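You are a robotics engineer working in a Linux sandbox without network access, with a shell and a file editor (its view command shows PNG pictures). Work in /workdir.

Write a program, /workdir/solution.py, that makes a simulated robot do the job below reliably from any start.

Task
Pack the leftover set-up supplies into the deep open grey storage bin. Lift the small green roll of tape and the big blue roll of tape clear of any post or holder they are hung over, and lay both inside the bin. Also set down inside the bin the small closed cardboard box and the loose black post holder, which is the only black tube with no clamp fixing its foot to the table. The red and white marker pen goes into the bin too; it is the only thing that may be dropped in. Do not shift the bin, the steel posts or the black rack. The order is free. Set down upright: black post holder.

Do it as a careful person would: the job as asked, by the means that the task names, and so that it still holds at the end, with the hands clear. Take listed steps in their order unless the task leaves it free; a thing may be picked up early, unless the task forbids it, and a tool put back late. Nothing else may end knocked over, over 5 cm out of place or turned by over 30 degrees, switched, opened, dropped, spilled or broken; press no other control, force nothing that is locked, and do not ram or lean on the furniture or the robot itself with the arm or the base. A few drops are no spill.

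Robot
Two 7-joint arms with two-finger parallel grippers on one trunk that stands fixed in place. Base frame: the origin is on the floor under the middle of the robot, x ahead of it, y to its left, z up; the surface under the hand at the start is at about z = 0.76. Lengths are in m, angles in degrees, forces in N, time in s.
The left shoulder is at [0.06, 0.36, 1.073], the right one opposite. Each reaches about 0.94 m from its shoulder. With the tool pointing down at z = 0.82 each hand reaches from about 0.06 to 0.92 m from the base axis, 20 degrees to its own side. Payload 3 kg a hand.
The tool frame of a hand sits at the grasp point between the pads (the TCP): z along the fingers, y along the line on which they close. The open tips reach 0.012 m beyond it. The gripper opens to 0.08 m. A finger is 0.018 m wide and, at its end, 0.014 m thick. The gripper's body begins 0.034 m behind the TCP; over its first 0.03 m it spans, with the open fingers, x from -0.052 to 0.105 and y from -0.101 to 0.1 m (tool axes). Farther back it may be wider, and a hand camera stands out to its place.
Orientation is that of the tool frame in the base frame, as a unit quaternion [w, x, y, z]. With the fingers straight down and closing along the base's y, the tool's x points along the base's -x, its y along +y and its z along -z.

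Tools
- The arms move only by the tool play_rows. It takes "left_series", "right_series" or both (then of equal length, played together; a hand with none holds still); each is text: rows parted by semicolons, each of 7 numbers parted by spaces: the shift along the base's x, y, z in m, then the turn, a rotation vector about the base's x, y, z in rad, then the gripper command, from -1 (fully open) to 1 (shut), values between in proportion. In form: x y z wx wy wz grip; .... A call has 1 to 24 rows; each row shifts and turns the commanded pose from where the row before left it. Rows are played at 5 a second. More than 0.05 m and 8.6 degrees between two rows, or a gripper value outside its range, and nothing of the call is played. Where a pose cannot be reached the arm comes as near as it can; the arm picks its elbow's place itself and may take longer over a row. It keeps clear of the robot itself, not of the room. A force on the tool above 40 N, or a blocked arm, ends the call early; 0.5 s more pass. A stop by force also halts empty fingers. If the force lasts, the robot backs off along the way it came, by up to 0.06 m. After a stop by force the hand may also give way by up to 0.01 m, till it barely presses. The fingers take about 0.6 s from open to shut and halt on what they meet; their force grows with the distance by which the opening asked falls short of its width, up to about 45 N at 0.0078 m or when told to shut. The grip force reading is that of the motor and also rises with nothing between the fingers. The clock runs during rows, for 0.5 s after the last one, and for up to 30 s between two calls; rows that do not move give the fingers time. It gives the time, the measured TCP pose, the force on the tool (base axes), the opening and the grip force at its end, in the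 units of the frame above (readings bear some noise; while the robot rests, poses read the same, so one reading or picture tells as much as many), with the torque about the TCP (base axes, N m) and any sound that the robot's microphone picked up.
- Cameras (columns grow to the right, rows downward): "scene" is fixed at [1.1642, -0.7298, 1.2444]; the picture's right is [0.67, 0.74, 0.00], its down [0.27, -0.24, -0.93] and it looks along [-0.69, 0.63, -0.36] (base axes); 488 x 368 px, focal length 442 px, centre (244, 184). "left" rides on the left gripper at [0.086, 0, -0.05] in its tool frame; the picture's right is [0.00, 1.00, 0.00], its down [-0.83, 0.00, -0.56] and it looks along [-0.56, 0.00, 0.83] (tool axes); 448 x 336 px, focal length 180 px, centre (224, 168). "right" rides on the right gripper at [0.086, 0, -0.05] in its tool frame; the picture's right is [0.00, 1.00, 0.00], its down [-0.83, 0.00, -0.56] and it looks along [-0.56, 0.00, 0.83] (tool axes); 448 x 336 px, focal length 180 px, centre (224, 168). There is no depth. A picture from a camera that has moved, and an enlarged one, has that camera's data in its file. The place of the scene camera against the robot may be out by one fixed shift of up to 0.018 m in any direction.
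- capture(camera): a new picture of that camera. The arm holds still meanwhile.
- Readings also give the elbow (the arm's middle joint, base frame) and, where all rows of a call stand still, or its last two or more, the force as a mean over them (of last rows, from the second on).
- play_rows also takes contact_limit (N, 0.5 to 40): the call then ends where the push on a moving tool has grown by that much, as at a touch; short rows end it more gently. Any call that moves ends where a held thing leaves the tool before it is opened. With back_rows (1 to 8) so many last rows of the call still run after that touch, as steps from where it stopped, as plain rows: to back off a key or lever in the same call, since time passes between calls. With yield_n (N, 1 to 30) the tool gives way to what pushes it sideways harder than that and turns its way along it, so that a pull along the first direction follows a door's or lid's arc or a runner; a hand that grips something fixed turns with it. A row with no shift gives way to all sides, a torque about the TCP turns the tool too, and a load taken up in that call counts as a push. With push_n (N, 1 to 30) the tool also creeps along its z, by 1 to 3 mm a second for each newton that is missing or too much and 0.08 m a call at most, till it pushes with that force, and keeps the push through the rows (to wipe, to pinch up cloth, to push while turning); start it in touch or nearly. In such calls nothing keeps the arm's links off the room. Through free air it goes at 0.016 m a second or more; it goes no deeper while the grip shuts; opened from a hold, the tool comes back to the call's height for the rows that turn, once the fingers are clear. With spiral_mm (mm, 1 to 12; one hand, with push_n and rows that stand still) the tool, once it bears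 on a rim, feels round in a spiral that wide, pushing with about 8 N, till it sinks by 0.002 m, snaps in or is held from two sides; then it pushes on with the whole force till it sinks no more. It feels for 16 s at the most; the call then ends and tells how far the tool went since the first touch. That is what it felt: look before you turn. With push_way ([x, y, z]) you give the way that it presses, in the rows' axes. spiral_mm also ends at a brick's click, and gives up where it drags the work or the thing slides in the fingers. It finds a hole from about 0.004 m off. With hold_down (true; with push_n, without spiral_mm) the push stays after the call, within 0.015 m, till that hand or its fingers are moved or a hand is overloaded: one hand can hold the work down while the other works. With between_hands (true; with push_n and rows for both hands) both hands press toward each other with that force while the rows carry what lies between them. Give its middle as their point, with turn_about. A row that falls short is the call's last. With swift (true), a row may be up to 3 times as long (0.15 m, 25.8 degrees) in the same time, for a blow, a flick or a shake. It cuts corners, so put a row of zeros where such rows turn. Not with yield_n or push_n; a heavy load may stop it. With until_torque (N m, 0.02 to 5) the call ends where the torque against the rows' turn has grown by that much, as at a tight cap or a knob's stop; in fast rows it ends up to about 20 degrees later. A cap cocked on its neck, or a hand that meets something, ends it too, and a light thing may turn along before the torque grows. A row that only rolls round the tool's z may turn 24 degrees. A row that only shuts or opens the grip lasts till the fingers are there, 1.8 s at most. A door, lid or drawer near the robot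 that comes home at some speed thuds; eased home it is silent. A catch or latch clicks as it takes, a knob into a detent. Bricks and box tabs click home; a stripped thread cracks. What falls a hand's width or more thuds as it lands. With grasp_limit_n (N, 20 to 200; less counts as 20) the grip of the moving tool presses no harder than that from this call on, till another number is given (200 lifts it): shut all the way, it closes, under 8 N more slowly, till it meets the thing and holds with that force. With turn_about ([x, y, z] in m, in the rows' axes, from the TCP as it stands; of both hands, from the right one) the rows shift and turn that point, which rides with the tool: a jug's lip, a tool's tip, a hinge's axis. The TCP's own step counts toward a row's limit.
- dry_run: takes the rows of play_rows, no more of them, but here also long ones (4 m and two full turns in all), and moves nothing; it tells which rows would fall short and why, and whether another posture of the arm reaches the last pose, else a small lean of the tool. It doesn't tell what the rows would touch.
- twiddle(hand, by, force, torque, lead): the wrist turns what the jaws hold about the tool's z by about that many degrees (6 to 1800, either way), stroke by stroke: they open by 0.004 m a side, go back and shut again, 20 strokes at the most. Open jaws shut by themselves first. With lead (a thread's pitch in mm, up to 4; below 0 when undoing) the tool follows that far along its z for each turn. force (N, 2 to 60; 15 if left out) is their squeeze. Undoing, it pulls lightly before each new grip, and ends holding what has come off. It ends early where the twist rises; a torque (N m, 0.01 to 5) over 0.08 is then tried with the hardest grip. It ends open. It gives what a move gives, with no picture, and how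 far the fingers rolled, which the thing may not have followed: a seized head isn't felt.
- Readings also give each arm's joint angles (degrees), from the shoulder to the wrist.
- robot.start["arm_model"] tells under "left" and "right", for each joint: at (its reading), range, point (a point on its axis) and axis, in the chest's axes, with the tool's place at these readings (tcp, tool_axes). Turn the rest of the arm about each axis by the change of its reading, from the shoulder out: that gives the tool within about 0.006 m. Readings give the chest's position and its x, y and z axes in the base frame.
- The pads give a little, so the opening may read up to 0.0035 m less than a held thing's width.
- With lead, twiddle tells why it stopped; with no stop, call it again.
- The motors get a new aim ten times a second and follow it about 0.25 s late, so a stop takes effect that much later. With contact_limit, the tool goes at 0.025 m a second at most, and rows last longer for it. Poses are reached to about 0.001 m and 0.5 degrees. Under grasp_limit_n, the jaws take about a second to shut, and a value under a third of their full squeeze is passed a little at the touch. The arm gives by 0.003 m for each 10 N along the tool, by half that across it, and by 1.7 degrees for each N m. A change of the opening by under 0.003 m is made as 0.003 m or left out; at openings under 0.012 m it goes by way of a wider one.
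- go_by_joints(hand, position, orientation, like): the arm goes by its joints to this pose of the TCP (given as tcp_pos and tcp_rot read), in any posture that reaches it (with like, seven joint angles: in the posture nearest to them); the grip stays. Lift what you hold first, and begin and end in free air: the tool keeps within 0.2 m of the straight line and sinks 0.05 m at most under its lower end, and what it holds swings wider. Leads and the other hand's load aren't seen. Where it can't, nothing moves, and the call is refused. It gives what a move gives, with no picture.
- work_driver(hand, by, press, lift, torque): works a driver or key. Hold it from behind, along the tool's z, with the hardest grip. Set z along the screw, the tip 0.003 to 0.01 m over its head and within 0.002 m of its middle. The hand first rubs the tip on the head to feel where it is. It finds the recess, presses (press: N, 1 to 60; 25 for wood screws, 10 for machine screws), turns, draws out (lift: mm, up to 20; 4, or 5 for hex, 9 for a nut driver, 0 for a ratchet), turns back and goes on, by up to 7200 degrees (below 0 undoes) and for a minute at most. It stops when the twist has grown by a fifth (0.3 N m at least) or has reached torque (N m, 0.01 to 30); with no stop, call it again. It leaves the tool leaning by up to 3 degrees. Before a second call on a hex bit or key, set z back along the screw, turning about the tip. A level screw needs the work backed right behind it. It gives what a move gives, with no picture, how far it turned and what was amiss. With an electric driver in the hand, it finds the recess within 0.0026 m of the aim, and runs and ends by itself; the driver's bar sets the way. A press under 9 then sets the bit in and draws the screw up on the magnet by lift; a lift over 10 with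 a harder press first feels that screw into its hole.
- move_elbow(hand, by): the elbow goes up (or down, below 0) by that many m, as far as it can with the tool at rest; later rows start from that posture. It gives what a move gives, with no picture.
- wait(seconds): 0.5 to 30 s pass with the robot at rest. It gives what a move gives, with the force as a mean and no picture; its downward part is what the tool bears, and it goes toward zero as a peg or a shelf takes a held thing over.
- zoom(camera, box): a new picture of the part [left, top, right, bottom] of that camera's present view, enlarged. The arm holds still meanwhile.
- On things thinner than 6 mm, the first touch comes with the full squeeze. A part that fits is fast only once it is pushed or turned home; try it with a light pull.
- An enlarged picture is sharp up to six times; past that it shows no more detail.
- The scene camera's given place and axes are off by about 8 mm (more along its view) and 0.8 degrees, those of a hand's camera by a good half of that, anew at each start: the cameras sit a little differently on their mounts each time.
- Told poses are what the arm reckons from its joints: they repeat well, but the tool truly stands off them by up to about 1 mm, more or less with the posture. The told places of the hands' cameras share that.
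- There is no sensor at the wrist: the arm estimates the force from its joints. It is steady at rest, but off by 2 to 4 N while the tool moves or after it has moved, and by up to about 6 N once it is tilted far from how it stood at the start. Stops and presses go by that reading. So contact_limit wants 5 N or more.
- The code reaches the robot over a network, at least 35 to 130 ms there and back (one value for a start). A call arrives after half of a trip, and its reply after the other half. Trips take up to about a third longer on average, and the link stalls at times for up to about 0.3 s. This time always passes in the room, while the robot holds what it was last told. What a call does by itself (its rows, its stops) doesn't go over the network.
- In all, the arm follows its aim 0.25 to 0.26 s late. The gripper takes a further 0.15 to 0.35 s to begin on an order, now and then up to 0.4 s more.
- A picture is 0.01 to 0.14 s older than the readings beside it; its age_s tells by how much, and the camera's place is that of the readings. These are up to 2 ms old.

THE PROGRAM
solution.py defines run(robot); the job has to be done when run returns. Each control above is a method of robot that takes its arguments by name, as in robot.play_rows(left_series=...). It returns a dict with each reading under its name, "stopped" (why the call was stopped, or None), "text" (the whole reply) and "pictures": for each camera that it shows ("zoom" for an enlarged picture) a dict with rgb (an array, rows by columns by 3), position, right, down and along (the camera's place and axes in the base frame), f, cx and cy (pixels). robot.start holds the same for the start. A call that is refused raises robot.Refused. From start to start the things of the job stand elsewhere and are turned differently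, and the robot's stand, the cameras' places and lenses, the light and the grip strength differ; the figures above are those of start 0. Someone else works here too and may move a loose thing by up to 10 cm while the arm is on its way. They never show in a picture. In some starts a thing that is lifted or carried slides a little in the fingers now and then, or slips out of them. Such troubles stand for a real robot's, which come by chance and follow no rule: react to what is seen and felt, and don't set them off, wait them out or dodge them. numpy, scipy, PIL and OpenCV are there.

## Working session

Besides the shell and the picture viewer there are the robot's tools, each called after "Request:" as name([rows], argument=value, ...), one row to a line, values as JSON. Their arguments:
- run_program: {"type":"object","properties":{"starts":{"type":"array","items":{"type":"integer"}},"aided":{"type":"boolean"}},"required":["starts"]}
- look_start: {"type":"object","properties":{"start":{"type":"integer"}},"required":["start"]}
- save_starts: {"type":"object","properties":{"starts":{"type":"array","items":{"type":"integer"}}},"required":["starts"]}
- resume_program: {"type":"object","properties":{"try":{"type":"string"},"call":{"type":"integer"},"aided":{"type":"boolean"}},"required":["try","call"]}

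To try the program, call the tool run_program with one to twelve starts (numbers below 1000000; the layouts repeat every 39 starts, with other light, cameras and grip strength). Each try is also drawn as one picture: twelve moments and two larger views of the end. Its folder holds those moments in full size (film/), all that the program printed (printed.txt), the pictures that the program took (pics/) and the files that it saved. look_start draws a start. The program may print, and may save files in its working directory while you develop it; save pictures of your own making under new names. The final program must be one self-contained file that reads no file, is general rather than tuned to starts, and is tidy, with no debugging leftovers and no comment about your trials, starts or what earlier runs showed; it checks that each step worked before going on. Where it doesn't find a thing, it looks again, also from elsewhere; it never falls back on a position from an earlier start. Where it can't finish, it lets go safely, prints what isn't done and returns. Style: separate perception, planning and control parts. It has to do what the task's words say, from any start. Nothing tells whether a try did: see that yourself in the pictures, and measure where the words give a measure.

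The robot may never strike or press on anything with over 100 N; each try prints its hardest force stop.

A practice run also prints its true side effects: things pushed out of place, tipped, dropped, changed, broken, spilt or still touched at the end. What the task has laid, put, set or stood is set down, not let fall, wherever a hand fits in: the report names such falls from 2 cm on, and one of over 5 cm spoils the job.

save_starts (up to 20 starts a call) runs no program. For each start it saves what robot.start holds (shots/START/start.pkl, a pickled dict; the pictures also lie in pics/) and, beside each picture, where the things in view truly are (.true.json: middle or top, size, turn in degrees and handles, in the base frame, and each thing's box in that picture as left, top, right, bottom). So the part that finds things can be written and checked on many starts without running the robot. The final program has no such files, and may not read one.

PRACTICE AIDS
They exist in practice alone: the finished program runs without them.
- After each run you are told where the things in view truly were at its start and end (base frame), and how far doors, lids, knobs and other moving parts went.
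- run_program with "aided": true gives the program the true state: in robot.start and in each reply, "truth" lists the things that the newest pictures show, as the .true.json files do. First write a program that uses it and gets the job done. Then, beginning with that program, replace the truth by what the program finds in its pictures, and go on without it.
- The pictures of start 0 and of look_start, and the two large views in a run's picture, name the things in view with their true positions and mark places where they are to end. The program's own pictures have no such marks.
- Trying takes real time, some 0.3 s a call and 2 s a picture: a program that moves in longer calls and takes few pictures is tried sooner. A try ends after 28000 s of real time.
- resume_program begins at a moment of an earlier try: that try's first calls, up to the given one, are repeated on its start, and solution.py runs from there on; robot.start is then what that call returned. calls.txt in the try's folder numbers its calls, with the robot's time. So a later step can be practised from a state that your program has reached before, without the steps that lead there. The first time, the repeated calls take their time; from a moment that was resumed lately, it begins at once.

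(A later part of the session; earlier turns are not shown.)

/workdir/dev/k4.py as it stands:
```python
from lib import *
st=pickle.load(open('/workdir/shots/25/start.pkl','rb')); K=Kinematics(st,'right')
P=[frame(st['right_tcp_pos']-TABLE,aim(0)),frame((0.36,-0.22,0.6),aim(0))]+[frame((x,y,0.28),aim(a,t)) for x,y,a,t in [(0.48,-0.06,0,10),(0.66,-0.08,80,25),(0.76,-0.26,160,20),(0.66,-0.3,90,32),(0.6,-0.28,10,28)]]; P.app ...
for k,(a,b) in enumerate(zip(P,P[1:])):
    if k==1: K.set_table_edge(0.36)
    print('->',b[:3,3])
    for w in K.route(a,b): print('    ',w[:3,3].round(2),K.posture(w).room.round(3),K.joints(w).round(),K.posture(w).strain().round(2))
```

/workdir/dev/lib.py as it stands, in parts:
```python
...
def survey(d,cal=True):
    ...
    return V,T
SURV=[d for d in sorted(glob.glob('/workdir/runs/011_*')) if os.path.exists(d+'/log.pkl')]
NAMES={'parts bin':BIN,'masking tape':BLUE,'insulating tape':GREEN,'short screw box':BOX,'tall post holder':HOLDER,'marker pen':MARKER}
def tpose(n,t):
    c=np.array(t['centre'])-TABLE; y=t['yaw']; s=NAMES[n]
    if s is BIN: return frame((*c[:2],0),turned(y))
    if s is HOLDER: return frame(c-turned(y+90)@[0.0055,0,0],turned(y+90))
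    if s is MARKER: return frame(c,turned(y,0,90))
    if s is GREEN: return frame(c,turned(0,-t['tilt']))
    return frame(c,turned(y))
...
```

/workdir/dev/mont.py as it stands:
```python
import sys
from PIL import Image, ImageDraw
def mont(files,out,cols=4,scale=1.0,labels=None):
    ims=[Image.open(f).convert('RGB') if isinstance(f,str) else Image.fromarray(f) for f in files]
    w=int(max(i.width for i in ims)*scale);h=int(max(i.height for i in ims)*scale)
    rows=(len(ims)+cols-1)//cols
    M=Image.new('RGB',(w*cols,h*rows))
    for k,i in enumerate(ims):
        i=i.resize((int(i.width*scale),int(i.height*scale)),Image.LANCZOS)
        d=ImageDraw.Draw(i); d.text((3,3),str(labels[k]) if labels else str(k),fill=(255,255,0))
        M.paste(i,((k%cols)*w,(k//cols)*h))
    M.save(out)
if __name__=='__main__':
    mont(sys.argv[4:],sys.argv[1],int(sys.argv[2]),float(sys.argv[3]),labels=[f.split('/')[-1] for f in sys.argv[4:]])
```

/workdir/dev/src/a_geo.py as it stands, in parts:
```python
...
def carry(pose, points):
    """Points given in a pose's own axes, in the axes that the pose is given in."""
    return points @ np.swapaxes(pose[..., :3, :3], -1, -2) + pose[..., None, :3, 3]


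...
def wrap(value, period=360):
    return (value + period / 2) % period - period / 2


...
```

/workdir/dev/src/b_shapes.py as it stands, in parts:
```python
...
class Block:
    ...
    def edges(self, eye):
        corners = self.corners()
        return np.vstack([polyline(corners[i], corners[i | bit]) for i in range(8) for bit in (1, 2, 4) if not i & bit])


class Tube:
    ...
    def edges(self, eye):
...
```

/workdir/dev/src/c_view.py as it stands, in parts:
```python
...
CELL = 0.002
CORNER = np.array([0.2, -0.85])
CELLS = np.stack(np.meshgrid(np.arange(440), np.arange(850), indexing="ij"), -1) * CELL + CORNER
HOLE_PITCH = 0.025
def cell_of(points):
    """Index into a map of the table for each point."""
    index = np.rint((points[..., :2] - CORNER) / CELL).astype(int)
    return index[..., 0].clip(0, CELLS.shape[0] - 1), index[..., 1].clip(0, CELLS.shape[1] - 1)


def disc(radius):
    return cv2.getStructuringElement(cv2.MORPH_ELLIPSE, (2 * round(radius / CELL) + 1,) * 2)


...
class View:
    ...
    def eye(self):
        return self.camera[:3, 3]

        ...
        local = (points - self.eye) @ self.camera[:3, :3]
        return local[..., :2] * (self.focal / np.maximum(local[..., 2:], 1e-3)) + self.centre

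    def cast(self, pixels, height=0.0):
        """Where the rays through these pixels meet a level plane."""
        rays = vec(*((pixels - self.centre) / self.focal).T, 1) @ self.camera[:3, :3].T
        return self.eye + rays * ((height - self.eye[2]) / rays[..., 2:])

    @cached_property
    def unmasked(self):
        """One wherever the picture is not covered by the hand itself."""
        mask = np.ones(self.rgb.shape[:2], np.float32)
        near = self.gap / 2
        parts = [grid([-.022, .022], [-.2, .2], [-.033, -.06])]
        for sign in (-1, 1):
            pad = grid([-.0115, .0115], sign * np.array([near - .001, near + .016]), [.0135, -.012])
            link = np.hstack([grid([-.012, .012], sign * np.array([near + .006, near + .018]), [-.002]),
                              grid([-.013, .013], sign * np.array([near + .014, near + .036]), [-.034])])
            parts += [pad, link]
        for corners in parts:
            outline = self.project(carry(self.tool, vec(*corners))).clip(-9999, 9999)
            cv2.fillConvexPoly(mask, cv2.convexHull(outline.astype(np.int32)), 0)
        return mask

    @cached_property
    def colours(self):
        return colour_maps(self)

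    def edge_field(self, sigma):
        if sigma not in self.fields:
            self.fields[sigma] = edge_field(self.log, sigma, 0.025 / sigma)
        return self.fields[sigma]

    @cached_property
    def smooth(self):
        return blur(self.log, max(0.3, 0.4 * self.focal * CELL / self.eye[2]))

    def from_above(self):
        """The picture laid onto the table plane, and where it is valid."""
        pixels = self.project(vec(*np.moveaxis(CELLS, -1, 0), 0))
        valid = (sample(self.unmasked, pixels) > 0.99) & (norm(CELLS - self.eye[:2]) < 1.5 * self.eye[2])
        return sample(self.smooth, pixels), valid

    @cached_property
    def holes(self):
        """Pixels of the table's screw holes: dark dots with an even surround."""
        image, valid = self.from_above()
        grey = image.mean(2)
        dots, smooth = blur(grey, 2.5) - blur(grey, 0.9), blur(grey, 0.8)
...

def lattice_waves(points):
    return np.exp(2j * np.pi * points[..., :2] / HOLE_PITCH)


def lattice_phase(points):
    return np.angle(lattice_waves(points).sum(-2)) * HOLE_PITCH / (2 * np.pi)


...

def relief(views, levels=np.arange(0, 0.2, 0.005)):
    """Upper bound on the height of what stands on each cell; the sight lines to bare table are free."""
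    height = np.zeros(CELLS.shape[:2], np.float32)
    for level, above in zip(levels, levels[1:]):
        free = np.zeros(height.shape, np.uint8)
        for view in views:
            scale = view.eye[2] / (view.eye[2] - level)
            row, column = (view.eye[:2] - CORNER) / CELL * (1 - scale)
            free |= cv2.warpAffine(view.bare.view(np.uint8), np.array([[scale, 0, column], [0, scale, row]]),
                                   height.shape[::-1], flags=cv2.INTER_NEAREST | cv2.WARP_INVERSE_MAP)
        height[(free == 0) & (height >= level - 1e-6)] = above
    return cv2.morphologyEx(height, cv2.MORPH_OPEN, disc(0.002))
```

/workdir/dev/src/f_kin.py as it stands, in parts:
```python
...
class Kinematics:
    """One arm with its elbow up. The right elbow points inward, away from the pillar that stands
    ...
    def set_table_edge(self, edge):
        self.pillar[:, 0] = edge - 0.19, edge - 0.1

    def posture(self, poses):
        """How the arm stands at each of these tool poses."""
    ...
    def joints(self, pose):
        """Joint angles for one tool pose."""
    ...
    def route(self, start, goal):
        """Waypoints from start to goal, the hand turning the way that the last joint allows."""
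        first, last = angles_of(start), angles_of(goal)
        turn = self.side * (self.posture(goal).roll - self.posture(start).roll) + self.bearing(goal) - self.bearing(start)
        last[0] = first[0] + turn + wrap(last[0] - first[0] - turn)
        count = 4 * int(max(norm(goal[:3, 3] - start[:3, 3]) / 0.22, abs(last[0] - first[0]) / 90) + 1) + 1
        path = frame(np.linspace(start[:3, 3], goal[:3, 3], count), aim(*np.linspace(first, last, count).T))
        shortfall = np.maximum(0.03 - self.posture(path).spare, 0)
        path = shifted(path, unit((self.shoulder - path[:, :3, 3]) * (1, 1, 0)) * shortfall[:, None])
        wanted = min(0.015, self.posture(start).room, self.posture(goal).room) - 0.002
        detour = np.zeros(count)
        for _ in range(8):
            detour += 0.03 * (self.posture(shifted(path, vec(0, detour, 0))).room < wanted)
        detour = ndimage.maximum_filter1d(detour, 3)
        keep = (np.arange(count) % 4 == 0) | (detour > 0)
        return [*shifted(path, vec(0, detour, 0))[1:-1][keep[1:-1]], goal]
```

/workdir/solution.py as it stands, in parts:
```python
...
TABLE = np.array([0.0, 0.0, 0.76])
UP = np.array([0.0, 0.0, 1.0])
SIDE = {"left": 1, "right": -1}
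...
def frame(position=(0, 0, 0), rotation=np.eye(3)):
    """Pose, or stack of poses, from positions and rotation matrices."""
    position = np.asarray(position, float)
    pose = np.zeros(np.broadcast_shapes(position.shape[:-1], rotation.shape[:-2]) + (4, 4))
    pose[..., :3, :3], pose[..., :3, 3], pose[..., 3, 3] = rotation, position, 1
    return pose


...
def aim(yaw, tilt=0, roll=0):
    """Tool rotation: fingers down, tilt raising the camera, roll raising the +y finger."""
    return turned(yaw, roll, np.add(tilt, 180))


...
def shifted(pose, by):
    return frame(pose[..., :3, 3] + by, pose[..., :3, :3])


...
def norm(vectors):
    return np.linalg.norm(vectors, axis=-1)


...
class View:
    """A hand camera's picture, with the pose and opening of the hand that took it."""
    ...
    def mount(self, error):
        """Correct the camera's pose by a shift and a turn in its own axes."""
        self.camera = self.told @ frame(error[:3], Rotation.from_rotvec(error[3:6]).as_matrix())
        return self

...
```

```bash
cd /workdir/dev; python - <<'E'
s=open('src/f_kin.py').read()
if 'maximum_filter1d' not in s:
    s=s.replace("""        keep = (np.arange(count) % 4 == 0)""","""        detour = ndimage.maximum_filter1d(detour, 3)
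        keep = (np.arange(count) % 4 == 0)""")
    s=s.replace(" | (np.arange(count) == 1) & (self.posture(start).room < 0.03)","")
open('src/f_kin.py','w').write(s)
E
cat > src/h_arm.py <<'E'


# ======================================================================================
# Control: one arm
# ======================================================================================

OPEN = 0.08
CRUISE = 0.23
PARK = {"left": frame((0.36, 0.36, 0.6), aim(0)), "right": frame((0.36, -0.22, 0.6), aim(0))}


class Setback(Exception):
    """A step did not work out; the thing has to be looked for and taken anew."""


class Arm:
    def __init__(self, robot, hand):
        self.robot, self.hand, self.reading = robot, hand, robot.start
        self.kinematics = Kinematics(robot.start, hand)
        self.opening, self.mounting = OPEN, np.zeros(6)

    @property
    def pose(self):
        rotation = Rotation.from_quat(np.roll(self.reading[self.hand + "_tcp_rot"], -1)).as_matrix()
        return frame(self.reading[self.hand + "_tcp_pos"] - TABLE, rotation)

    @property
    def gap(self):
        return self.reading[self.hand + "_finger_gap"]

    def view(self, reply=None):
        picture = (reply or self.robot.capture(camera=self.hand))["pictures"][self.hand]
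        return View(picture, self.pose, self.gap).mount(self.mounting)

    def play(self, steps, **options):
        """Play shifts and turns; tells whether all of them were played."""
        rows = np.c_[steps, np.full(len(steps), np.clip(1 - 2 * self.opening / OPEN, -1, 1))]
        for first in range(0, len(rows), 24):
            series = ";".join(" ".join(f"{value:.6f}" for value in row) for row in rows[first:first + 24])
            self.reading = self.robot.play_rows(**{self.hand + "_series": series}, **options)
            if self.reading["stopped"]:
                return False
        return True

    def move(self, goal, step=0.03, **options):
        """Go straight to a pose; tells whether nothing stopped the hand."""
        shift = goal[:3, 3] - self.pose[:3, 3]
        turn = Rotation.from_matrix(goal[:3, :3] @ self.pose[:3, :3].T).as_rotvec()
        count = int(max(norm(shift) / step, np.degrees(norm(turn)) / 6)) + 1
        return self.play(np.tile(np.r_[shift, turn] / count, (count, 1)), **options)

    def feel(self, goal):
        """Go slowly to a pose and stop at a touch; tells whether there was none."""
        return self.move(goal, 0.005, contact_limit=6)

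    def rise(self, height=CRUISE, step=0.02):
        climb = height - self.pose[2, 3]
        return climb < 0.005 or self.move(shifted(self.pose, UP * climb), step)

    def travel(self, goal):
        """Go to a pose above everything on the table."""
        if not self.rise():
            raise Setback("the hand was stopped on its way up")
        for waypoint in self.kinematics.route(self.pose, goal):
            try:
                self.reading = self.robot.go_by_joints(
                    hand=self.hand, position=list(waypoint[:3, 3] + TABLE), like=list(self.kinematics.joints(waypoint)),
                    orientation=list(np.roll(Rotation.from_matrix(waypoint[:3, :3]).as_quat(), 1)))
            except self.robot.Refused:
                self.move(waypoint)
            if self.reading["stopped"]:
                raise Setback("the hand was stopped on its way")
        if norm(self.pose[:3, 3] - goal[:3, 3]) > 0.01:
            raise Setback("the hand fell short")

    def park(self):
        if norm(self.pose[:3, 3] - PARK[self.hand][:3, 3]) > 0.02:
            self.travel(PARK[self.hand])

    def open(self, opening):
        self.opening = opening
        self.play(np.zeros((1, 6)))

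    def shut(self, force):
        self.opening = 0.0
        self.play(np.zeros((3, 6)), grasp_limit_n=force)
E
cat > src/s_survey.py <<'E'
SURVEY = {"left": [(0.48, 0.24, 0, 10), (0.50, 0.04, 0, 28), (0.66, 0.06, -80, 25), (0.68, 0.26, -160, 25), (0.64, 0.46, -80, 12), (0.48, 0.46, -10, 28)],
          "right": [(0.48, -0.06, 0, 10), (0.66, -0.08, 80, 25), (0.76, -0.26, 160, 20), (0.66, -0.3, 90, 32), (0.6, -0.28, 10, 28)]}
def run(robot):
    import pickle
    arms = {h: Arm(robot, h) for h in SIDE}
    log = [(h, robot.start['pictures'][h], 0.08, arms[h].pose) for h in SIDE]; T = {}
    if arms['left'].pose[1,3]<0.15: arms['left'].park()
    arms['right'].park()
    for h in SIDE:
        for x, y, yaw, tilt in SURVEY[h]:
            arms[h].travel(frame((x, y, 0.28), aim(yaw, tilt)))
            r = robot.capture(camera=h)
            log.append((h, r['pictures'][h], 0.08, arms[h].pose))
            T.update({t['name']: t for t in r['truth'] if 'centre' in t})
        arms['right'].kinematics.set_table_edge(T['masking tape']['centre'][0]-0.16)
        arms[h].park()
    pickle.dump((log, T), open('log.pkl', 'wb'))
E
cat src/[a-i]_*.py src/s_survey.py > ../solution.py; python k4.py | head -30
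```

```text
-> [ 0.36 -0.22  0.6 ]
     [ 0.63 -0.09  0.37] 0.037 [ 35.  13. -11.  93.   3.  75.  23.] 0.0
     [ 0.59 -0.07  0.41] 0.03 [35.  8. -7. 95.  1. 78. 28.] 0.0
     [ 0.55 -0.07  0.44] 0.013 [35.  1. -5. 98.  0. 81. 30.] 0.77
     [ 0.51 -0.08  0.47] 0.007 [ 35.  -5.  -3. 101.  -0.  84.  32.] 1.19
     [ 0.36 -0.22  0.6 ] 0.03 [ 35. -33.  -6. 107.  -3. 106.  29.] 0.0
-> [ 0.48 -0.06  0.28]
     [ 0.42 -0.14  0.44] 0.051 [ 35. -22.  -4. 122.   1.  84.  31.] 0.0
     [ 0.44 -0.03  0.4 ] 0.015 [ 35.  -8.   5. 114.   5.  79.  38.] 0.64
     [ 0.45 -0.01  0.36] 0.022 [ 35.  -3.   5. 113.   5.  75.  39.] 0.22
     [0.46 0.01 0.32] 0.04 [ 35.   4.   6. 111.   6.  72.  39.] 0.0
     [ 0.48 -0.06  0.28] 0.019 [ 35.   1.  -1. 120.   6.  67.  31.] 0.38
-> [ 0.66 -0.08  0.28]
     [ 0.66 -0.08  0.28] 0.103 [ 35.  33.  -6.  75. -16.  88. -48.] 0.0
-> [ 0.76 -0.26  0.28]
     [ 0.76 -0.26  0.28] 0.04 [  35.   23.  -29.  100.    2.   41. -151.] 0.0
-> [ 0.66 -0.3   0.28]
     [ 0.66 -0.3   0.28] 0.03 [ 35.  17. -23. 104. -26.  70. -66.] 0.0
-> [ 0.6  -0.28  0.28]
     [ 0.6  -0.28  0.28] 0.031 [ 35.  22. -31.  95.   8.  95.  -8.] 0.0
-> [ 0.36 -0.22  0.6 ]
     [ 0.57 -0.15  0.32] 0.038 [ 35.  16. -17.  94.   8.  95.   8.] 0.0
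     [ 0.54 -0.09  0.36] 0.04 [35. 12. -9. 93.  8. 95. 18.] 0.0
     [ 0.51 -0.08  0.4 ] 0.024 [35.  5. -6. 97.  7. 94. 22.] 0.07
     [ 0.48 -0.07  0.44] 0.011 [35. -1. -3. 99.  6. 95. 27.] 0.95
     [ 0.36 -0.22  0.6 ] 0.028 [ 35. -33.  -6. 107.  -3. 106.  29.] 0.0
```

Request:
run_program(starts=[25,20,33,38,3,4,16,34,19,29,31,22], aided=true)

```text
start 25: the program ran to its end; ended at 50 s after 39 calls; force stops 0; side effects: none; picture: runs/013_start25/film.png
truly, at the start (base frame, m): masking tape middle [0.52, 0.233, 0.772], turned -90.0 degrees; short screw box middle [0.616, -0.233, 0.785], turned -84.0 degrees; insulating tape middle [0.66, 0.435, 0.784], turned -90.0 degrees; tall post holder middle [0.515, 0.25, 0.795], turned -90.0 degrees; marker pen middle [0.566, 0.459, 0.769], turned -74.0 degrees; parts bin middle [0.459, -0.003, 0.822], turned 125.0 degrees; beam shutter middle [0.71, -0.242, 0.865], slid to 0.0 (shut 0.0, open 0.025); filter wheel middle [0.734, -0.168, 0.845], turned to 0.0 degrees (shut 0.0, open 270.0); waveplate lever middle [0.714, 0.022, 0.854], turned to -0.0 degrees (shut 0.0, open 46.0); beam block on its post middle [0.87, -0.16, 0.825], turned 0.0 degrees; red filter on its post middle [0.87, -0.235, 0.822], turned 0.0 degrees; hex key middle [0.635, -0.09, 0.762], turned -90.0 degrees; long optical post middle [0.66, 0.429, 0.803], turned -90.0 degrees; grey filter on its post middle [0.87, -0.31, 0.822], turned 0.0 degrees; short optical post middle [0.66, 0.39, 0.791], turned -90.0 degrees; upper mirror knob middle [0.667, 0.218, 0.862], turned to 0.0 degrees (shut 0.0, open 120.0)
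truly, at the end (base frame, m): masking tape middle [0.52, 0.233, 0.772], turned -90.0 degrees; parts bin top [0.459, -0.003, 0.764], turned 125.0 degrees; short screw box middle [0.616, -0.233, 0.785], turned -84.0 degrees; insulating tape middle [0.66, 0.435, 0.784], turned -90.0 degrees; tall post holder middle [0.515, 0.25, 0.795], turned -90.0 degrees; marker pen middle [0.566, 0.459, 0.769], turned -74.0 degrees; parts bin middle [0.459, -0.003, 0.822], turned 125.0 degrees
truly, parts that move: beam shutter slides from 0 (shut) to 25 (open) mm: 0 at the start, 0 to 0 on the way, 0 at the end; filter wheel turns from 0 (shut) to 270 (open) degrees: 0 at the start, 0 to 0 on the way, 0 at the end; waveplate lever turns from 0 (shut) to 46 (open) degrees: -0 at the start, -0 to -0 on the way, -0 at the end; upper mirror knob turns from 0 (shut) to 120 (open) degrees: 0 at the start, 0 to 0 on the way, 0 at the end; lower mirror knob turns from 0 (shut) to 120 (open) degrees: 0 at the start, 0 to 0 on the way, 0 at the end; laser key switch turns from 0 (shut) to 90 (open) degrees: 0 at the start, 0 to 0 on the way, 0 at the end; meter hold button slides from 0 (shut) to 4 (open) mm: -0 at the start, -0 to -0 on the way, -0 at the end; emission button slides from 0 (shut) to 4 (open) mm: -0 at the start, -0 to -0 on the way, -0 at the end

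start 20: the program ran to its end; ended at 38 s after 31 calls; force stops 0; side effects: none; picture: runs/013_start20/film.png
truly, at the start (base frame, m): masking tape middle [0.57, 0.233, 0.772], turned -90.0 degrees; parts bin top [0.503, 0.008, 0.764], turned 89.0 degrees; short screw box middle [0.568, -0.347, 0.785], turned -144.0 degrees; insulating tape middle [0.71, 0.435, 0.784], turned -90.0 degrees; tall post holder middle [0.566, 0.25, 0.795], turned -90.0 degrees; marker pen middle [0.46, 0.334, 0.769], turned 105.0 degrees; parts bin middle [0.503, 0.008, 0.822], turned 89.0 degrees; upper mirror knob middle [0.717, 0.218, 0.862], turned to 0.0 degrees (shut 0.0, open 120.0); lower mirror knob middle [0.741, 0.242, 0.828], turned to 0.0 degrees (shut 0.0, open 120.0); beam shutter middle [0.76, -0.242, 0.865], slid to 0.0 (shut 0.0, open 0.025); long optical post middle [0.71, 0.429, 0.803], turned -90.0 degrees; short optical post middle [0.71, 0.39, 0.791], turned -90.0 degrees; filter wheel middle [0.784, -0.168, 0.845], turned to 0.0 degrees (shut 0.0, open 270.0); post rack middle [0.71, 0.37, 0.773], turned -90.0 degrees; waveplate lever middle [0.764, 0.021, 0.854], turned to -0.0 degrees (shut 0.0, open 46.0); hex key middle [0.685, -0.09, 0.762], turned -90.0 degrees
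truly, at the end (base frame, m): masking tape middle [0.57, 0.233, 0.772], turned -90.0 degrees; parts bin top [0.503, 0.008, 0.764], turned 89.0 degrees; short screw box middle [0.568, -0.347, 0.785], turned -144.0 degrees; insulating tape middle [0.71, 0.435, 0.784], turned -90.0 degrees; tall post holder middle [0.566, 0.25, 0.795], turned -90.0 degrees; marker pen middle [0.46, 0.334, 0.769], turned 105.0 degrees; parts bin middle [0.503, 0.008, 0.822], turned 89.0 degrees
truly, parts that move: upper mirror knob turns from 0 (shut) to 120 (open) degrees: 0 at the start, 0 to 0 on the way, 0 at the end; lower mirror knob turns from 0 (shut) to 120 (open) degrees: 0 at the start, 0 to 0 on the way, 0 at the end; beam shutter slides from 0 (shut) to 25 (open) mm: 0 at the start, 0 to 0 on the way, 0 at the end; filter wheel turns from 0 (shut) to 270 (open) degrees: 0 at the start, 0 to 0 on the way, 0 at the end; waveplate lever turns from 0 (shut) to 46 (open) degrees: -0 at the start, -0 to -0 on the way, -0 at the end

start 33: the program ran to its end; ended at 37 s after 31 calls; force stops 0; side effects: none; picture: runs/013_start33/film.png
truly, at the start (base frame, m): masking tape middle [0.57, 0.233, 0.772], turned -90.0 degrees; parts bin top [0.505, -0.025, 0.764], turned 31.0 degrees; short screw box middle [0.457, -0.328, 0.785], turned -24.0 degrees; insulating tape middle [0.71, 0.435, 0.784], turned -90.0 degrees; tall post holder middle [0.566, 0.25, 0.795], turned -90.0 degrees; marker pen middle [0.482, 0.494, 0.769], turned 169.0 degrees; parts bin middle [0.505, -0.025, 0.822], turned 31.0 degrees; upper mirror knob middle [0.717, 0.218, 0.862], turned to 0.0 degrees (shut 0.0, open 120.0); lower mirror knob middle [0.741, 0.242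, 0.828], turned to 0.0 degrees (shut 0.0, open 120.0); beam shutter middle [0.76, -0.242, 0.865], slid to 0.0 (shut 0.0, open 0.025); short optical post middle [0.71, 0.39, 0.791], turned -90.0 degrees; long optical post middle [0.71, 0.429, 0.803], turned -90.0 degrees; filter wheel middle [0.784, -0.168, 0.845], turned to 0.0 degrees (shut 0.0, open 270.0); post rack middle [0.71, 0.37, 0.773], turned -90.0 degrees; waveplate lever middle [0.764, 0.021, 0.854], turned to -0.0 degrees (shut 0.0, open 46.0); hex key middle [0.685, -0.09, 0.762], turned -90.0 degrees
truly, at the end (base frame, m): masking tape middle [0.57, 0.233, 0.772], turned -90.0 degrees; parts bin top [0.505, -0.025, 0.764], turned 31.0 degrees; short screw box middle [0.457, -0.328, 0.785], turned -24.0 degrees; insulating tape middle [0.71, 0.435, 0.784], turned -90.0 degrees; tall post holder middle [0.566, 0.25, 0.795], turned -90.0 degrees; marker pen middle [0.482, 0.494, 0.769], turned 169.0 degrees; parts bin middle [0.505, -0.025, 0.822], turned 31.0 degrees
truly, parts that move: upper mirror knob turns from 0 (shut) to 120 (open) degrees: 0 at the start, 0 to 0 on the way, 0 at the end; lower mirror knob turns from 0 (shut) to 120 (open) degrees: 0 at the start, 0 to 0 on the way, 0 at the end; beam shutter slides from 0 (shut) to 25 (open) mm: 0 at the start, 0 to 0 on the way, 0 at the end; filter wheel turns from 0 (shut) to 270 (open) degrees: 0 at the start, 0 to 0 on the way, 0 at the end; waveplate lever turns from 0 (shut) to 46 (open) degrees: -0 at the start, -0 to -0 on the way, -0 at the end

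start 38: the program ran to its end; ended at 48 s after 38 calls; force stops 0; side effects: none; picture: runs/013_start38/film.png
truly, at the start (base frame, m): masking tape middle [0.52, 0.183, 0.772], turned -90.0 degrees; short screw box middle [0.566, -0.35, 0.785], turned -164.0 degrees; insulating tape middle [0.66, 0.385, 0.784], turned -90.0 degrees; tall post holder middle [0.515, 0.2, 0.795], turned -90.0 degrees; marker pen middle [0.542, 0.366, 0.769], turned -10.0 degrees; parts bin middle [0.457, -0.022, 0.822], turned -120.0 degrees; waveplate lever middle [0.714, -0.028, 0.854], turned to -0.0 degrees (shut 0.0, open 46.0); filter wheel middle [0.734, -0.218, 0.845], turned to 0.0 degrees (shut 0.0, open 270.0); beam shutter middle [0.71, -0.292, 0.865], slid to 0.0 (shut 0.0, open 0.025); upper mirror knob middle [0.667, 0.168, 0.862], turned to 0.0 degrees (shut 0.0, open 120.0); hex key middle [0.635, -0.14, 0.762], turned -90.0 degrees; beam block on its post middle [0.87, -0.21, 0.825], turned 0.0 degrees; cured mirror middle [0.633, 0.0, 0.768], turned -98.0 degrees; lower mirror knob middle [0.691, 0.192, 0.828], turned to 0.0 degrees (shut 0.0, open 120.0); long optical post middle [0.66, 0.379, 0.803], turned -90.0 degrees; short optical post middle [0.66, 0.34, 0.791], turned -90.0 degrees
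truly, at the end (base frame, m): masking tape middle [0.52, 0.183, 0.772], turned -90.0 degrees; parts bin top [0.457, -0.022, 0.764], turned -120.0 degrees; short screw box middle [0.566, -0.35, 0.785], turned -164.0 degrees; insulating tape middle [0.66, 0.385, 0.784], turned -90.0 degrees; tall post holder middle [0.515, 0.2, 0.795], turned -90.0 degrees; marker pen middle [0.542, 0.366, 0.769], turned -10.0 degrees; parts bin middle [0.457, -0.022, 0.822], turned -120.0 degrees
truly, parts that move: waveplate lever turns from 0 (shut) to 46 (open) degrees: -0 at the start, -0 to -0 on the way, -0 at the end; filter wheel turns from 0 (shut) to 270 (open) degrees: 0 at the start, 0 to 0 on the way, 0 at the end; beam shutter slides from 0 (shut) to 25 (open) mm: 0 at the start, 0 to 0 on the way, 0 at the end; upper mirror knob turns from 0 (shut) to 120 (open) degrees: 0 at the start, 0 to 0 on the way, 0 at the end; lower mirror knob turns from 0 (shut) to 120 (open) degrees: 0 at the start, 0 to 0 on the way, 0 at the end; laser key switch turns from 0 (shut) to 90 (open) degrees: 0 at the start, 0 to 0 on the way, 0 at the end; meter hold button slides from 0 (shut) to 4 (open) mm: -0 at the start, -0 to -0 on the way, -0 at the end; emission button slides from 0 (shut) to 4 (open) mm: -0 at the start, -0 to -0 on the way, -0 at the end

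start 3: the program ran to its end; ended at 47 s after 34 calls; force stops 0; side effects: none; picture: runs/013_start3/film.png
truly, at the start (base frame, m): masking tape middle [0.57, 0.033, 0.772], turned -90.0 degrees; parts bin top [0.505, -0.253, 0.764], turned 75.0 degrees; short screw box middle [0.487, -0.404, 0.785], turned -174.0 degrees; insulating tape middle [0.71, 0.235, 0.784], turned -90.0 degrees; tall post holder middle [0.565, 0.05, 0.795], turned -90.0 degrees; marker pen middle [0.616, 0.402, 0.769], turned -88.0 degrees; parts bin middle [0.505, -0.253, 0.822], turned 75.0 degrees; beam shutter middle [0.76, -0.442, 0.865], slid to 0.0 (shut 0.0, open 0.025); filter wheel middle [0.784, -0.368, 0.845], turned to 0.0 degrees (shut 0.0, open 270.0); waveplate lever middle [0.764, -0.179, 0.854], turned to -0.0 degrees (shut 0.0, open 46.0)
truly, at the end (base frame, m): masking tape middle [0.57, 0.033, 0.772], turned -90.0 degrees; parts bin top [0.505, -0.253, 0.764], turned 75.0 degrees; short screw box middle [0.487, -0.404, 0.785], turned -174.0 degrees; insulating tape middle [0.71, 0.235, 0.784], turned -90.0 degrees; tall post holder middle [0.565, 0.05, 0.795], turned -90.0 degrees; marker pen middle [0.616, 0.402, 0.769], turned -88.0 degrees; parts bin middle [0.505, -0.253, 0.822], turned 75.0 degrees
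truly, parts that move: beam shutter slides from 0 (shut) to 25 (open) mm: 0 at the start, 0 to 0 on the way, 0 at the end; filter wheel turns from 0 (shut) to 270 (open) degrees: 0 at the start, 0 to 0 on the way, 0 at the end; waveplate lever turns from 0 (shut) to 46 (open) degrees: -0 at the start, -0 to -0 on the way, -0 at the end; upper mirror knob turns from 0 (shut) to 120 (open) degrees: 0 at the start, 0 to 0 on the way, 0 at the end; lower mirror knob turns from 0 (shut) to 120 (open) degrees: 0 at the start, 0 to 0 on the way, 0 at the end

start 4: the program ran to its end; ended at 38 s after 29 calls; force stops 0; side effects: none; picture: runs/013_start4/film.png
truly, at the start (base frame, m): masking tape middle [0.72, 0.083, 0.772], turned -90.0 degrees; parts bin top [0.646, -0.163, 0.764], turned -10.0 degrees; short screw box middle [0.707, -0.364, 0.785], turned 70.0 degrees; insulating tape middle [0.86, 0.285, 0.784], turned -90.0 degrees; tall post holder middle [0.715, 0.1, 0.795], turned -90.0 degrees; marker pen middle [0.841, 0.423, 0.769], turned 149.0 degrees; parts bin middle [0.646, -0.163, 0.822], turned -10.0 degrees
truly, at the end (base frame, m): masking tape middle [0.72, 0.083, 0.772], turned -90.0 degrees; parts bin top [0.646, -0.163, 0.764], turned -10.0 degrees; short screw box middle [0.707, -0.364, 0.785], turned 70.0 degrees; insulating tape middle [0.86, 0.285, 0.784], turned -90.0 degrees; tall post holder middle [0.715, 0.1, 0.795], turned -90.0 degrees; marker pen middle [0.841, 0.423, 0.769], turned 149.0 degrees; parts bin middle [0.646, -0.163, 0.822], turned -10.0 degrees
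truly, parts that move: upper mirror knob turns from 0 (shut) to 120 (open) degrees: 0 at the start, 0 to 0 on the way, 0 at the end; lower mirror knob turns from 0 (shut) to 120 (open) degrees: 0 at the start, 0 to 0 on the way, 0 at the end; waveplate lever turns from 0 (shut) to 46 (open) degrees: -0 at the start, -0 to -0 on the way, -0 at the end; filter wheel turns from 0 (shut) to 270 (open) degrees: 0 at the start, 0 to 0 on the way, 0 at the end; beam shutter slides from 0 (shut) to 25 (open) mm: 0 at the start, 0 to 0 on the way, 0 at the end

start 16: the program ran to its end; ended at 40 s after 31 calls; force stops 0; side effects: none; picture: runs/013_start16/film.png
truly, at the start (base frame, m): masking tape middle [0.67, 0.233, 0.772], turned -90.0 degrees; parts bin top [0.595, -0.034, 0.764], turned 103.0 degrees; short screw box middle [0.524, -0.208, 0.785], turned -87.0 degrees; insulating tape middle [0.81, 0.435, 0.784], turned -90.0 degrees; tall post holder middle [0.665, 0.25, 0.795], turned -90.0 degrees; marker pen middle [0.59, 0.394, 0.769], turned 177.0 degrees; parts bin middle [0.595, -0.034, 0.822], turned 103.0 degrees; beam shutter middle [0.86, -0.242, 0.865], slid to 0.0 (shut 0.0, open 0.025); hex key middle [0.785, -0.09, 0.762], turned -90.0 degrees; waveplate lever middle [0.864, 0.022, 0.854], turned to -0.0 degrees (shut 0.0, open 46.0); filter wheel middle [0.884, -0.168, 0.845], turned to 0.0 degrees (shut 0.0, open 270.0); cured mirror middle [0.783, 0.05, 0.768], turned -98.0 degrees
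truly, at the end (base frame, m): masking tape middle [0.67, 0.233, 0.772], turned -90.0 degrees; parts bin top [0.595, -0.034, 0.764], turned 103.0 degrees; short screw box middle [0.524, -0.208, 0.785], turned -87.0 degrees; insulating tape middle [0.81, 0.435, 0.784], turned -90.0 degrees; tall post holder middle [0.665, 0.25, 0.795], turned -90.0 degrees; marker pen middle [0.59, 0.394, 0.769], turned 177.0 degrees; parts bin middle [0.595, -0.034, 0.822], turned 103.0 degrees
truly, parts that move: beam shutter slides from 0 (shut) to 25 (open) mm: 0 at the start, 0 to 0 on the way, 0 at the end; waveplate lever turns from 0 (shut) to 46 (open) degrees: -0 at the start, -0 to -0 on the way, -0 at the end; filter wheel turns from 0 (shut) to 270 (open) degrees: 0 at the start, 0 to 0 on the way, 0 at the end; upper mirror knob turns from 0 (shut) to 120 (open) degrees: 0 at the start, 0 to 0 on the way, 0 at the end; lower mirror knob turns from 0 (shut) to 120 (open) degrees: 0 at the start, 0 to 0 on the way, 0 at the end

start 34: the program ran to its end; ended at 37 s after 29 calls; force stops 0; side effects: none; picture: runs/013_start34/film.png
truly, at the start (base frame, m): masking tape middle [0.67, 0.083, 0.772], turned -90.0 degrees; parts bin top [0.598, -0.177, 0.764], turned -166.0 degrees; short screw box middle [0.578, -0.389, 0.785], turned -26.0 degrees; insulating tape middle [0.81, 0.285, 0.784], turned -90.0 degrees; tall post holder middle [0.665, 0.1, 0.795], turned -90.0 degrees; marker pen middle [0.549, 0.245, 0.769], turned 119.0 degrees; parts bin middle [0.598, -0.177, 0.822], turned -166.0 degrees; hex key middle [0.785, -0.24, 0.762], turned -90.0 degrees; upper mirror knob middle [0.817, 0.068, 0.862], turned to 0.0 degrees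 (shut 0.0, open 120.0); waveplate lever middle [0.864, -0.128, 0.854], turned to -0.0 degrees (shut 0.0, open 46.0); beam shutter middle [0.86, -0.392, 0.865], slid to 0.0 (shut 0.0, open 0.025); filter wheel middle [0.884, -0.318, 0.845], turned to 0.0 degrees (shut 0.0, open 270.0); cured mirror middle [0.783, -0.1, 0.768], turned -98.0 degrees
truly, at the end (base frame, m): masking tape middle [0.67, 0.083, 0.772], turned -90.0 degrees; parts bin top [0.598, -0.177, 0.764], turned -166.0 degrees; short screw box middle [0.578, -0.389, 0.785], turned -26.0 degrees; insulating tape middle [0.81, 0.285, 0.784], turned -90.0 degrees; tall post holder middle [0.665, 0.1, 0.795], turned -90.0 degrees; marker pen middle [0.549, 0.245, 0.769], turned 119.0 degrees; parts bin middle [0.598, -0.177, 0.822], turned -166.0 degrees
truly, parts that move: upper mirror knob turns from 0 (shut) to 120 (open) degrees: 0 at the start, 0 to 0 on the way, 0 at the end; waveplate lever turns from 0 (shut) to 46 (open) degrees: -0 at the start, -0 to -0 on the way, -0 at the end; beam shutter slides from 0 (shut) to 25 (open) mm: 0 at the start, 0 to 0 on the way, 0 at the end; filter wheel turns from 0 (shut) to 270 (open) degrees: 0 at the start, 0 to 0 on the way, 0 at the end; lower mirror knob turns from 0 (shut) to 120 (open) degrees: 0 at the start, 0 to 0 on the way, 0 at the end

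start 19: the program ran to its end; ended at 39 s after 29 calls; force stops 0; side effects: none; picture: runs/013_start19/film.png
truly, at the start (base frame, m): masking tape middle [0.62, 0.033, 0.772], turned -90.0 degrees; parts bin top [0.553, -0.12, 0.764], turned 90.0 degrees; short screw box middle [0.635, -0.463, 0.785], turned 159.0 degrees; insulating tape middle [0.76, 0.235, 0.784], turned -90.0 degrees; tall post holder middle [0.615, 0.05, 0.795], turned -90.0 degrees; marker pen middle [0.517, 0.185, 0.769], turned -13.0 degrees; parts bin middle [0.553, -0.12, 0.822], turned 90.0 degrees; beam shutter middle [0.81, -0.442, 0.865], slid to 0.0 (shut 0.0, open 0.025); filter wheel middle [0.834, -0.368, 0.845], turned to 0.0 degrees (shut 0.0, open 270.0); waveplate lever middle [0.814, -0.179, 0.854], turned to -0.0 degrees (shut 0.0, open 46.0); hex key middle [0.735, -0.29, 0.762], turned -90.0 degrees; long optical post middle [0.76, 0.229, 0.803], turned -90.0 degrees; short optical post middle [0.76, 0.19, 0.791], turned -90.0 degrees; upper mirror knob middle [0.767, 0.018, 0.862], turned to 0.0 degrees (shut 0.0, open 120.0); cured mirror middle [0.733, -0.15, 0.768], turned -98.0 degrees
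truly, at the end (base frame, m): masking tape middle [0.62, 0.033, 0.772], turned -90.0 degrees; parts bin top [0.553, -0.12, 0.764], turned 90.0 degrees; short screw box middle [0.635, -0.463, 0.785], turned 159.0 degrees; insulating tape middle [0.76, 0.235, 0.784], turned -90.0 degrees; tall post holder middle [0.615, 0.05, 0.795], turned -90.0 degrees; marker pen middle [0.517, 0.185, 0.769], turned -13.0 degrees; parts bin middle [0.553, -0.12, 0.822], turned 90.0 degrees
truly, parts that move: beam shutter slides from 0 (shut) to 25 (open) mm: 0 at the start, 0 to 0 on the way, 0 at the end; filter wheel turns from 0 (shut) to 270 (open) degrees: 0 at the start, 0 to 0 on the way, 0 at the end; waveplate lever turns from 0 (shut) to 46 (open) degrees: -0 at the start, -0 to -0 on the way, -0 at the end; upper mirror knob turns from 0 (shut) to 120 (open) degrees: 0 at the start, 0 to 0 on the way, 0 at the end; lower mirror knob turns from 0 (shut) to 120 (open) degrees: 0 at the start, 0 to 0 on the way, 0 at the end

start 29: the program ran to its end; ended at 38 s after 29 calls; force stops 0; side effects: none; picture: runs/013_start29/film.png
truly, at the start (base frame, m): masking tape middle [0.72, 0.183, 0.772], turned -90.0 degrees; parts bin top [0.666, 0.023, 0.764], turned -84.0 degrees; short screw box middle [0.601, -0.223, 0.785], turned -12.0 degrees; insulating tape middle [0.86, 0.385, 0.784], turned -90.0 degrees; tall post holder middle [0.716, 0.2, 0.795], turned -90.0 degrees; marker pen middle [0.76, 0.538, 0.769], turned 10.0 degrees; parts bin middle [0.666, 0.023, 0.822], turned -84.0 degrees
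truly, at the end (base frame, m): masking tape middle [0.72, 0.183, 0.772], turned -90.0 degrees; parts bin top [0.666, 0.023, 0.764], turned -84.0 degrees; short screw box middle [0.601, -0.223, 0.785], turned -12.0 degrees; insulating tape middle [0.86, 0.385, 0.784], turned -90.0 degrees; tall post holder middle [0.716, 0.2, 0.795], turned -90.0 degrees; marker pen middle [0.76, 0.538, 0.769], turned 10.0 degrees; parts bin middle [0.666, 0.023, 0.822], turned -84.0 degrees
truly, parts that move: upper mirror knob turns from 0 (shut) to 120 (open) degrees: 0 at the start, 0 to 0 on the way, 0 at the end; waveplate lever turns from 0 (shut) to 46 (open) degrees: -0 at the start, -0 to -0 on the way, -0 at the end; filter wheel turns from 0 (shut) to 270 (open) degrees: 0 at the start, 0 to 0 on the way, 0 at the end; lower mirror knob turns from 0 (shut) to 120 (open) degrees: 0 at the start, 0 to 0 on the way, 0 at the end; beam shutter slides from 0 (shut) to 25 (open) mm: 0 at the start, 0 to 0 on the way, 0 at the end

start 31: the program ran to its end; ended at 37 s after 29 calls; force stops 0; side effects: none; picture: runs/013_start31/film.png
truly, at the start (base frame, m): masking tape middle [0.67, 0.033, 0.772], turned -90.0 degrees; parts bin top [0.575, -0.24, 0.764], turned -167.0 degrees; short screw box middle [0.746, -0.559, 0.785], turned -21.0 degrees; insulating tape middle [0.81, 0.235, 0.784], turned -90.0 degrees; tall post holder middle [0.665, 0.05, 0.795], turned -90.0 degrees; marker pen middle [0.743, 0.394, 0.769], turned -13.0 degrees; parts bin middle [0.575, -0.24, 0.822], turned -167.0 degrees; long optical post middle [0.81, 0.229, 0.803], turned -90.0 degrees; upper mirror knob middle [0.817, 0.018, 0.862], turned to 0.0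 degrees (shut 0.0, open 120.0); short optical post middle [0.81, 0.19, 0.791], turned -90.0 degrees; post rack middle [0.81, 0.17, 0.773], turned -90.0 degrees; lower mirror knob middle [0.841, 0.042, 0.828], turned to 0.0 degrees (shut 0.0, open 120.0); lid middle [0.82, 0.46, 0.81], turned -90.0 degrees; beam shutter middle [0.86, -0.442, 0.865], slid to 0.0 (shut 0.0, open 0.025); medium optical post middle [0.9, 0.12, 0.79], turned -90.0 degrees; freshly glued glass cube middle [0.89, 0.27, 0.775], turned -105.0 degrees
truly, at the end (base frame, m): masking tape middle [0.67, 0.033, 0.772], turned -90.0 degrees; parts bin top [0.575, -0.24, 0.764], turned -167.0 degrees; short screw box middle [0.746, -0.559, 0.785], turned -21.0 degrees; insulating tape middle [0.81, 0.235, 0.784], turned -90.0 degrees; tall post holder middle [0.665, 0.05, 0.795], turned -90.0 degrees; marker pen middle [0.743, 0.394, 0.769], turned -13.0 degrees; parts bin middle [0.575, -0.24, 0.822], turned -167.0 degrees
truly, parts that move: upper mirror knob turns from 0 (shut) to 120 (open) degrees: 0 at the start, 0 to 0 on the way, 0 at the end; lower mirror knob turns from 0 (shut) to 120 (open) degrees: 0 at the start, 0 to 0 on the way, 0 at the end; beam shutter slides from 0 (shut) to 25 (open) mm: 0 at the start, 0 to 0 on the way, 0 at the end; waveplate lever turns from 0 (shut) to 46 (open) degrees: -0 at the start, -0 to -0 on the way, -0 at the end; filter wheel turns from 0 (shut) to 270 (open) degrees: 0 at the start, 0 to 0 on the way, 0 at the end

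start 22: the program ran to its end; ended at 36 s after 29 calls; force stops 0; side effects: none; picture: runs/013_start22/film.png
truly, at the start (base frame, m): masking tape middle [0.72, 0.133, 0.772], turned -90.0 degrees; parts bin top [0.643, -0.185, 0.764], turned 177.0 degrees; short screw box middle [0.639, -0.403, 0.785], turned -104.0 degrees; insulating tape middle [0.86, 0.335, 0.784], turned -90.0 degrees; tall post holder middle [0.715, 0.15, 0.795], turned -90.0 degrees; marker pen middle [0.742, 0.357, 0.769], turned 175.0 degrees; parts bin middle [0.643, -0.185, 0.822], turned 177.0 degrees; upper mirror knob middle [0.867, 0.118, 0.862], turned to 0.0 degrees (shut 0.0, open 120.0); lower mirror knob middle [0.891, 0.142, 0.828], turned to 0.0 degrees (shut 0.0, open 120.0)
truly, at the end (base frame, m): masking tape middle [0.72, 0.133, 0.772], turned -90.0 degrees; parts bin top [0.643, -0.185, 0.764], turned 177.0 degrees; short screw box middle [0.639, -0.403, 0.785], turned -104.0 degrees; insulating tape middle [0.86, 0.335, 0.784], turned -90.0 degrees; tall post holder middle [0.715, 0.15, 0.795], turned -90.0 degrees; marker pen middle [0.742, 0.357, 0.769], turned 175.0 degrees; parts bin middle [0.643, -0.185, 0.822], turned 177.0 degrees
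truly, parts that move: upper mirror knob turns from 0 (shut) to 120 (open) degrees: 0 at the start, 0 to 0 on the way, 0 at the end; lower mirror knob turns from 0 (shut) to 120 (open) degrees: 0 at the start, 0 to 0 on the way, 0 at the end; waveplate lever turns from 0 (shut) to 46 (open) degrees: -0 at the start, -0 to -0 on the way, -0 at the end; filter wheel turns from 0 (shut) to 270 (open) degrees: 0 at the start, 0 to 0 on the way, 0 at the end; beam shutter slides from 0 (shut) to 25 (open) mm: 0 at the start, 0 to 0 on the way, 0 at the end
```

```bash
cd /workdir/dev; python - <<'E'
s=open('src/c_view.py').read()
a=s.index("    @cached_property\n    def bare")
b=s.index("def lattice_waves")
s=s[:a]+'''    @cached_property
    def table_holes(self):
        """Places of the holes that lie on the lattice and have neighbours on it."""
        holes = self.cast(self.holes)
        holes = holes[norm(wrap(holes[:, :2] - lattice_phase(holes), HOLE_PITCH)) < 0.004]
        return holes[(np.abs(norm(holes[:, None] - holes) - 0.03) < 0.009).sum(1) >= 2]

    @cached_property
    def bare(self):
        """Map of where the picture shows bare table: like the surround of a hole close by."""
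        image, valid = self.from_above()
        if len(self.table_holes) < 5:
            return np.zeros(valid.shape, bool)
        others = np.ones(valid.shape, bool)
        others[cell_of(self.table_holes)] = False
        distance, nearest = ndimage.distance_transform_edt(others, sampling=CELL, return_indices=True)
        colour = cv2.medianBlur(image, 5)
        surround = cv2.medianBlur((image * 40).astype(np.uint8), 9)[tuple(nearest)] / 40
        alike = np.abs(colour - surround).max(2) < 0.2
        return valid & (distance < 0.021) & (alike | (distance < 0.007))

    def shadow(self, things):
        """Map of the table that these things, given as shapes and poses, cover in the picture."""
        covered = np.zeros(CELLS.shape[:2], np.uint8)
        for shape, pose in things:
            corners = carry(pose, shape.corners)
            drop = np.maximum(self.eye[2] - corners[:, 2:], 0.01)
            spots = (self.eye + (corners - self.eye) * self.eye[2] / drop)[:, :2]
            cv2.fillConvexPoly(covered, cv2.convexHull(np.int32((spots - CORNER)[:, ::-1] / CELL + 0.5)), 1)
        return covered


'''+s[b:]
a=s.index("def relief")
s=s[:a]+'''class Clutter:
    """Everything else on the table. Space is free along each sight line to bare table, and
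    where nothing but a known thing was ever seen through it."""

    FREE, SEEN, STRANGE = 1, 2, 4
    LEVELS = np.arange(0, 0.2, 0.005)

    def __init__(self):
        self.marks = np.zeros((len(self.LEVELS), *CELLS.shape[:2]), np.uint8)
        self.edge, self.known = np.inf, None

    def add(self, view, things):
        valid, shadow = view.from_above()[1], view.shadow(things)
        strange = valid & ~view.bare & (cv2.dilate(shadow, disc(0.008)) == 0)
        marks = np.uint8(self.FREE * (view.bare & (shadow == 0)) + self.SEEN * valid + self.STRANGE * strange)
        for layer, level in zip(self.marks, self.LEVELS[self.LEVELS < view.eye[2] - 0.02]):
            scale = view.eye[2] / (view.eye[2] - level)
            row, column = (view.eye[:2] - CORNER) / CELL * (1 - scale)
            layer |= cv2.warpAffine(marks, np.array([[scale, 0, column], [0, scale, row]]),
                                    marks.shape[::-1], flags=cv2.INTER_NEAREST | cv2.WARP_INVERSE_MAP)
        if len(view.table_holes) > 20:
            self.edge = min(self.edge, np.sort(view.table_holes[:, 0])[3] - 0.015)
        self.known = None

    def heights(self):
        """Upper bound on the height of what stands on each cell."""
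        if self.known is None:
            self.known = np.zeros(CELLS.shape[:2], np.float32)
            standing = np.uint8(CELLS[..., 0] > self.edge + 0.035)
            on_table = standing.copy()
            for layer, level in zip(self.marks, self.LEVELS):
                solid = np.uint8((layer == 0) | (layer == self.SEEN + self.STRANGE)) & on_table
                standing = cv2.morphologyEx(solid & cv2.dilate(standing, disc(0.006)), cv2.MORPH_OPEN, disc(0.002))
                self.known[standing > 0] = level + self.LEVELS[1]
        return self.known
'''
open('src/c_view.py','w').write(s)
s=open('lib.py').read()
s=s.replace("glob.glob('/workdir/runs/011_*')","glob.glob('/workdir/runs/01[13]_*')")
s+='''
def hmap(H,x0=0.3,x1=1.0,y0=-0.75,y1=0.75,top=0.2):
    i0,j0=cell_of(np.array([x0,y0])); i1,j1=cell_of(np.array([x1,y1]))
    im=cv2.applyColorMap(np.uint8(np.clip(H[i0:i1,j0:j1]/top,0,1)*255),cv2.COLORMAP_TURBO)[...,::-1].copy(); im[H[i0:i1,j0:j1]==0]=0
    return im[::-1,::-1].copy()
'''
open('lib.py','w').write(s)
E
cat > t3.py <<'E'
from lib import *
ims=[]
for d in [SURV[i] for i in map(int,sys.argv[1:])]:
    V,T=survey(d); things=[(s,tpose(n,T[n])) for n,s in NAMES.items()]; C=Clutter(); t0=time.time()
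    for v in V['left']+V['right']: C.add(v,things)
    H=C.heights().copy(); print(d,time.time()-t0,C.edge-T['masking tape']['centre'][0])
    for s,p in things:
        e=carry(p,s.edges(p,p[:3,3]+10*UP)[:,0]); H[cell_of(e)]=np.maximum(H[cell_of(e)],0.002)
    ims.append(hmap(H))
mont(ims,'v/clut.png',2,1.0)
E
python t3.py 11 12 15 17 19 22
```

```text
/workdir/runs/013_start16 1.9665007591247559 -0.17371989478186023
/workdir/runs/013_start19 1.785116195678711 -0.17479858562269113
/workdir/runs/013_start25 1.8731729984283447 -0.17444450853613003
/workdir/runs/013_start3 1.8630852699279785 -0.17277250621560702
/workdir/runs/013_start33 1.868131160736084 -0.1735339692988448
/workdir/runs/013_start4 1.8420212268829346 -0.17246029396729246
```

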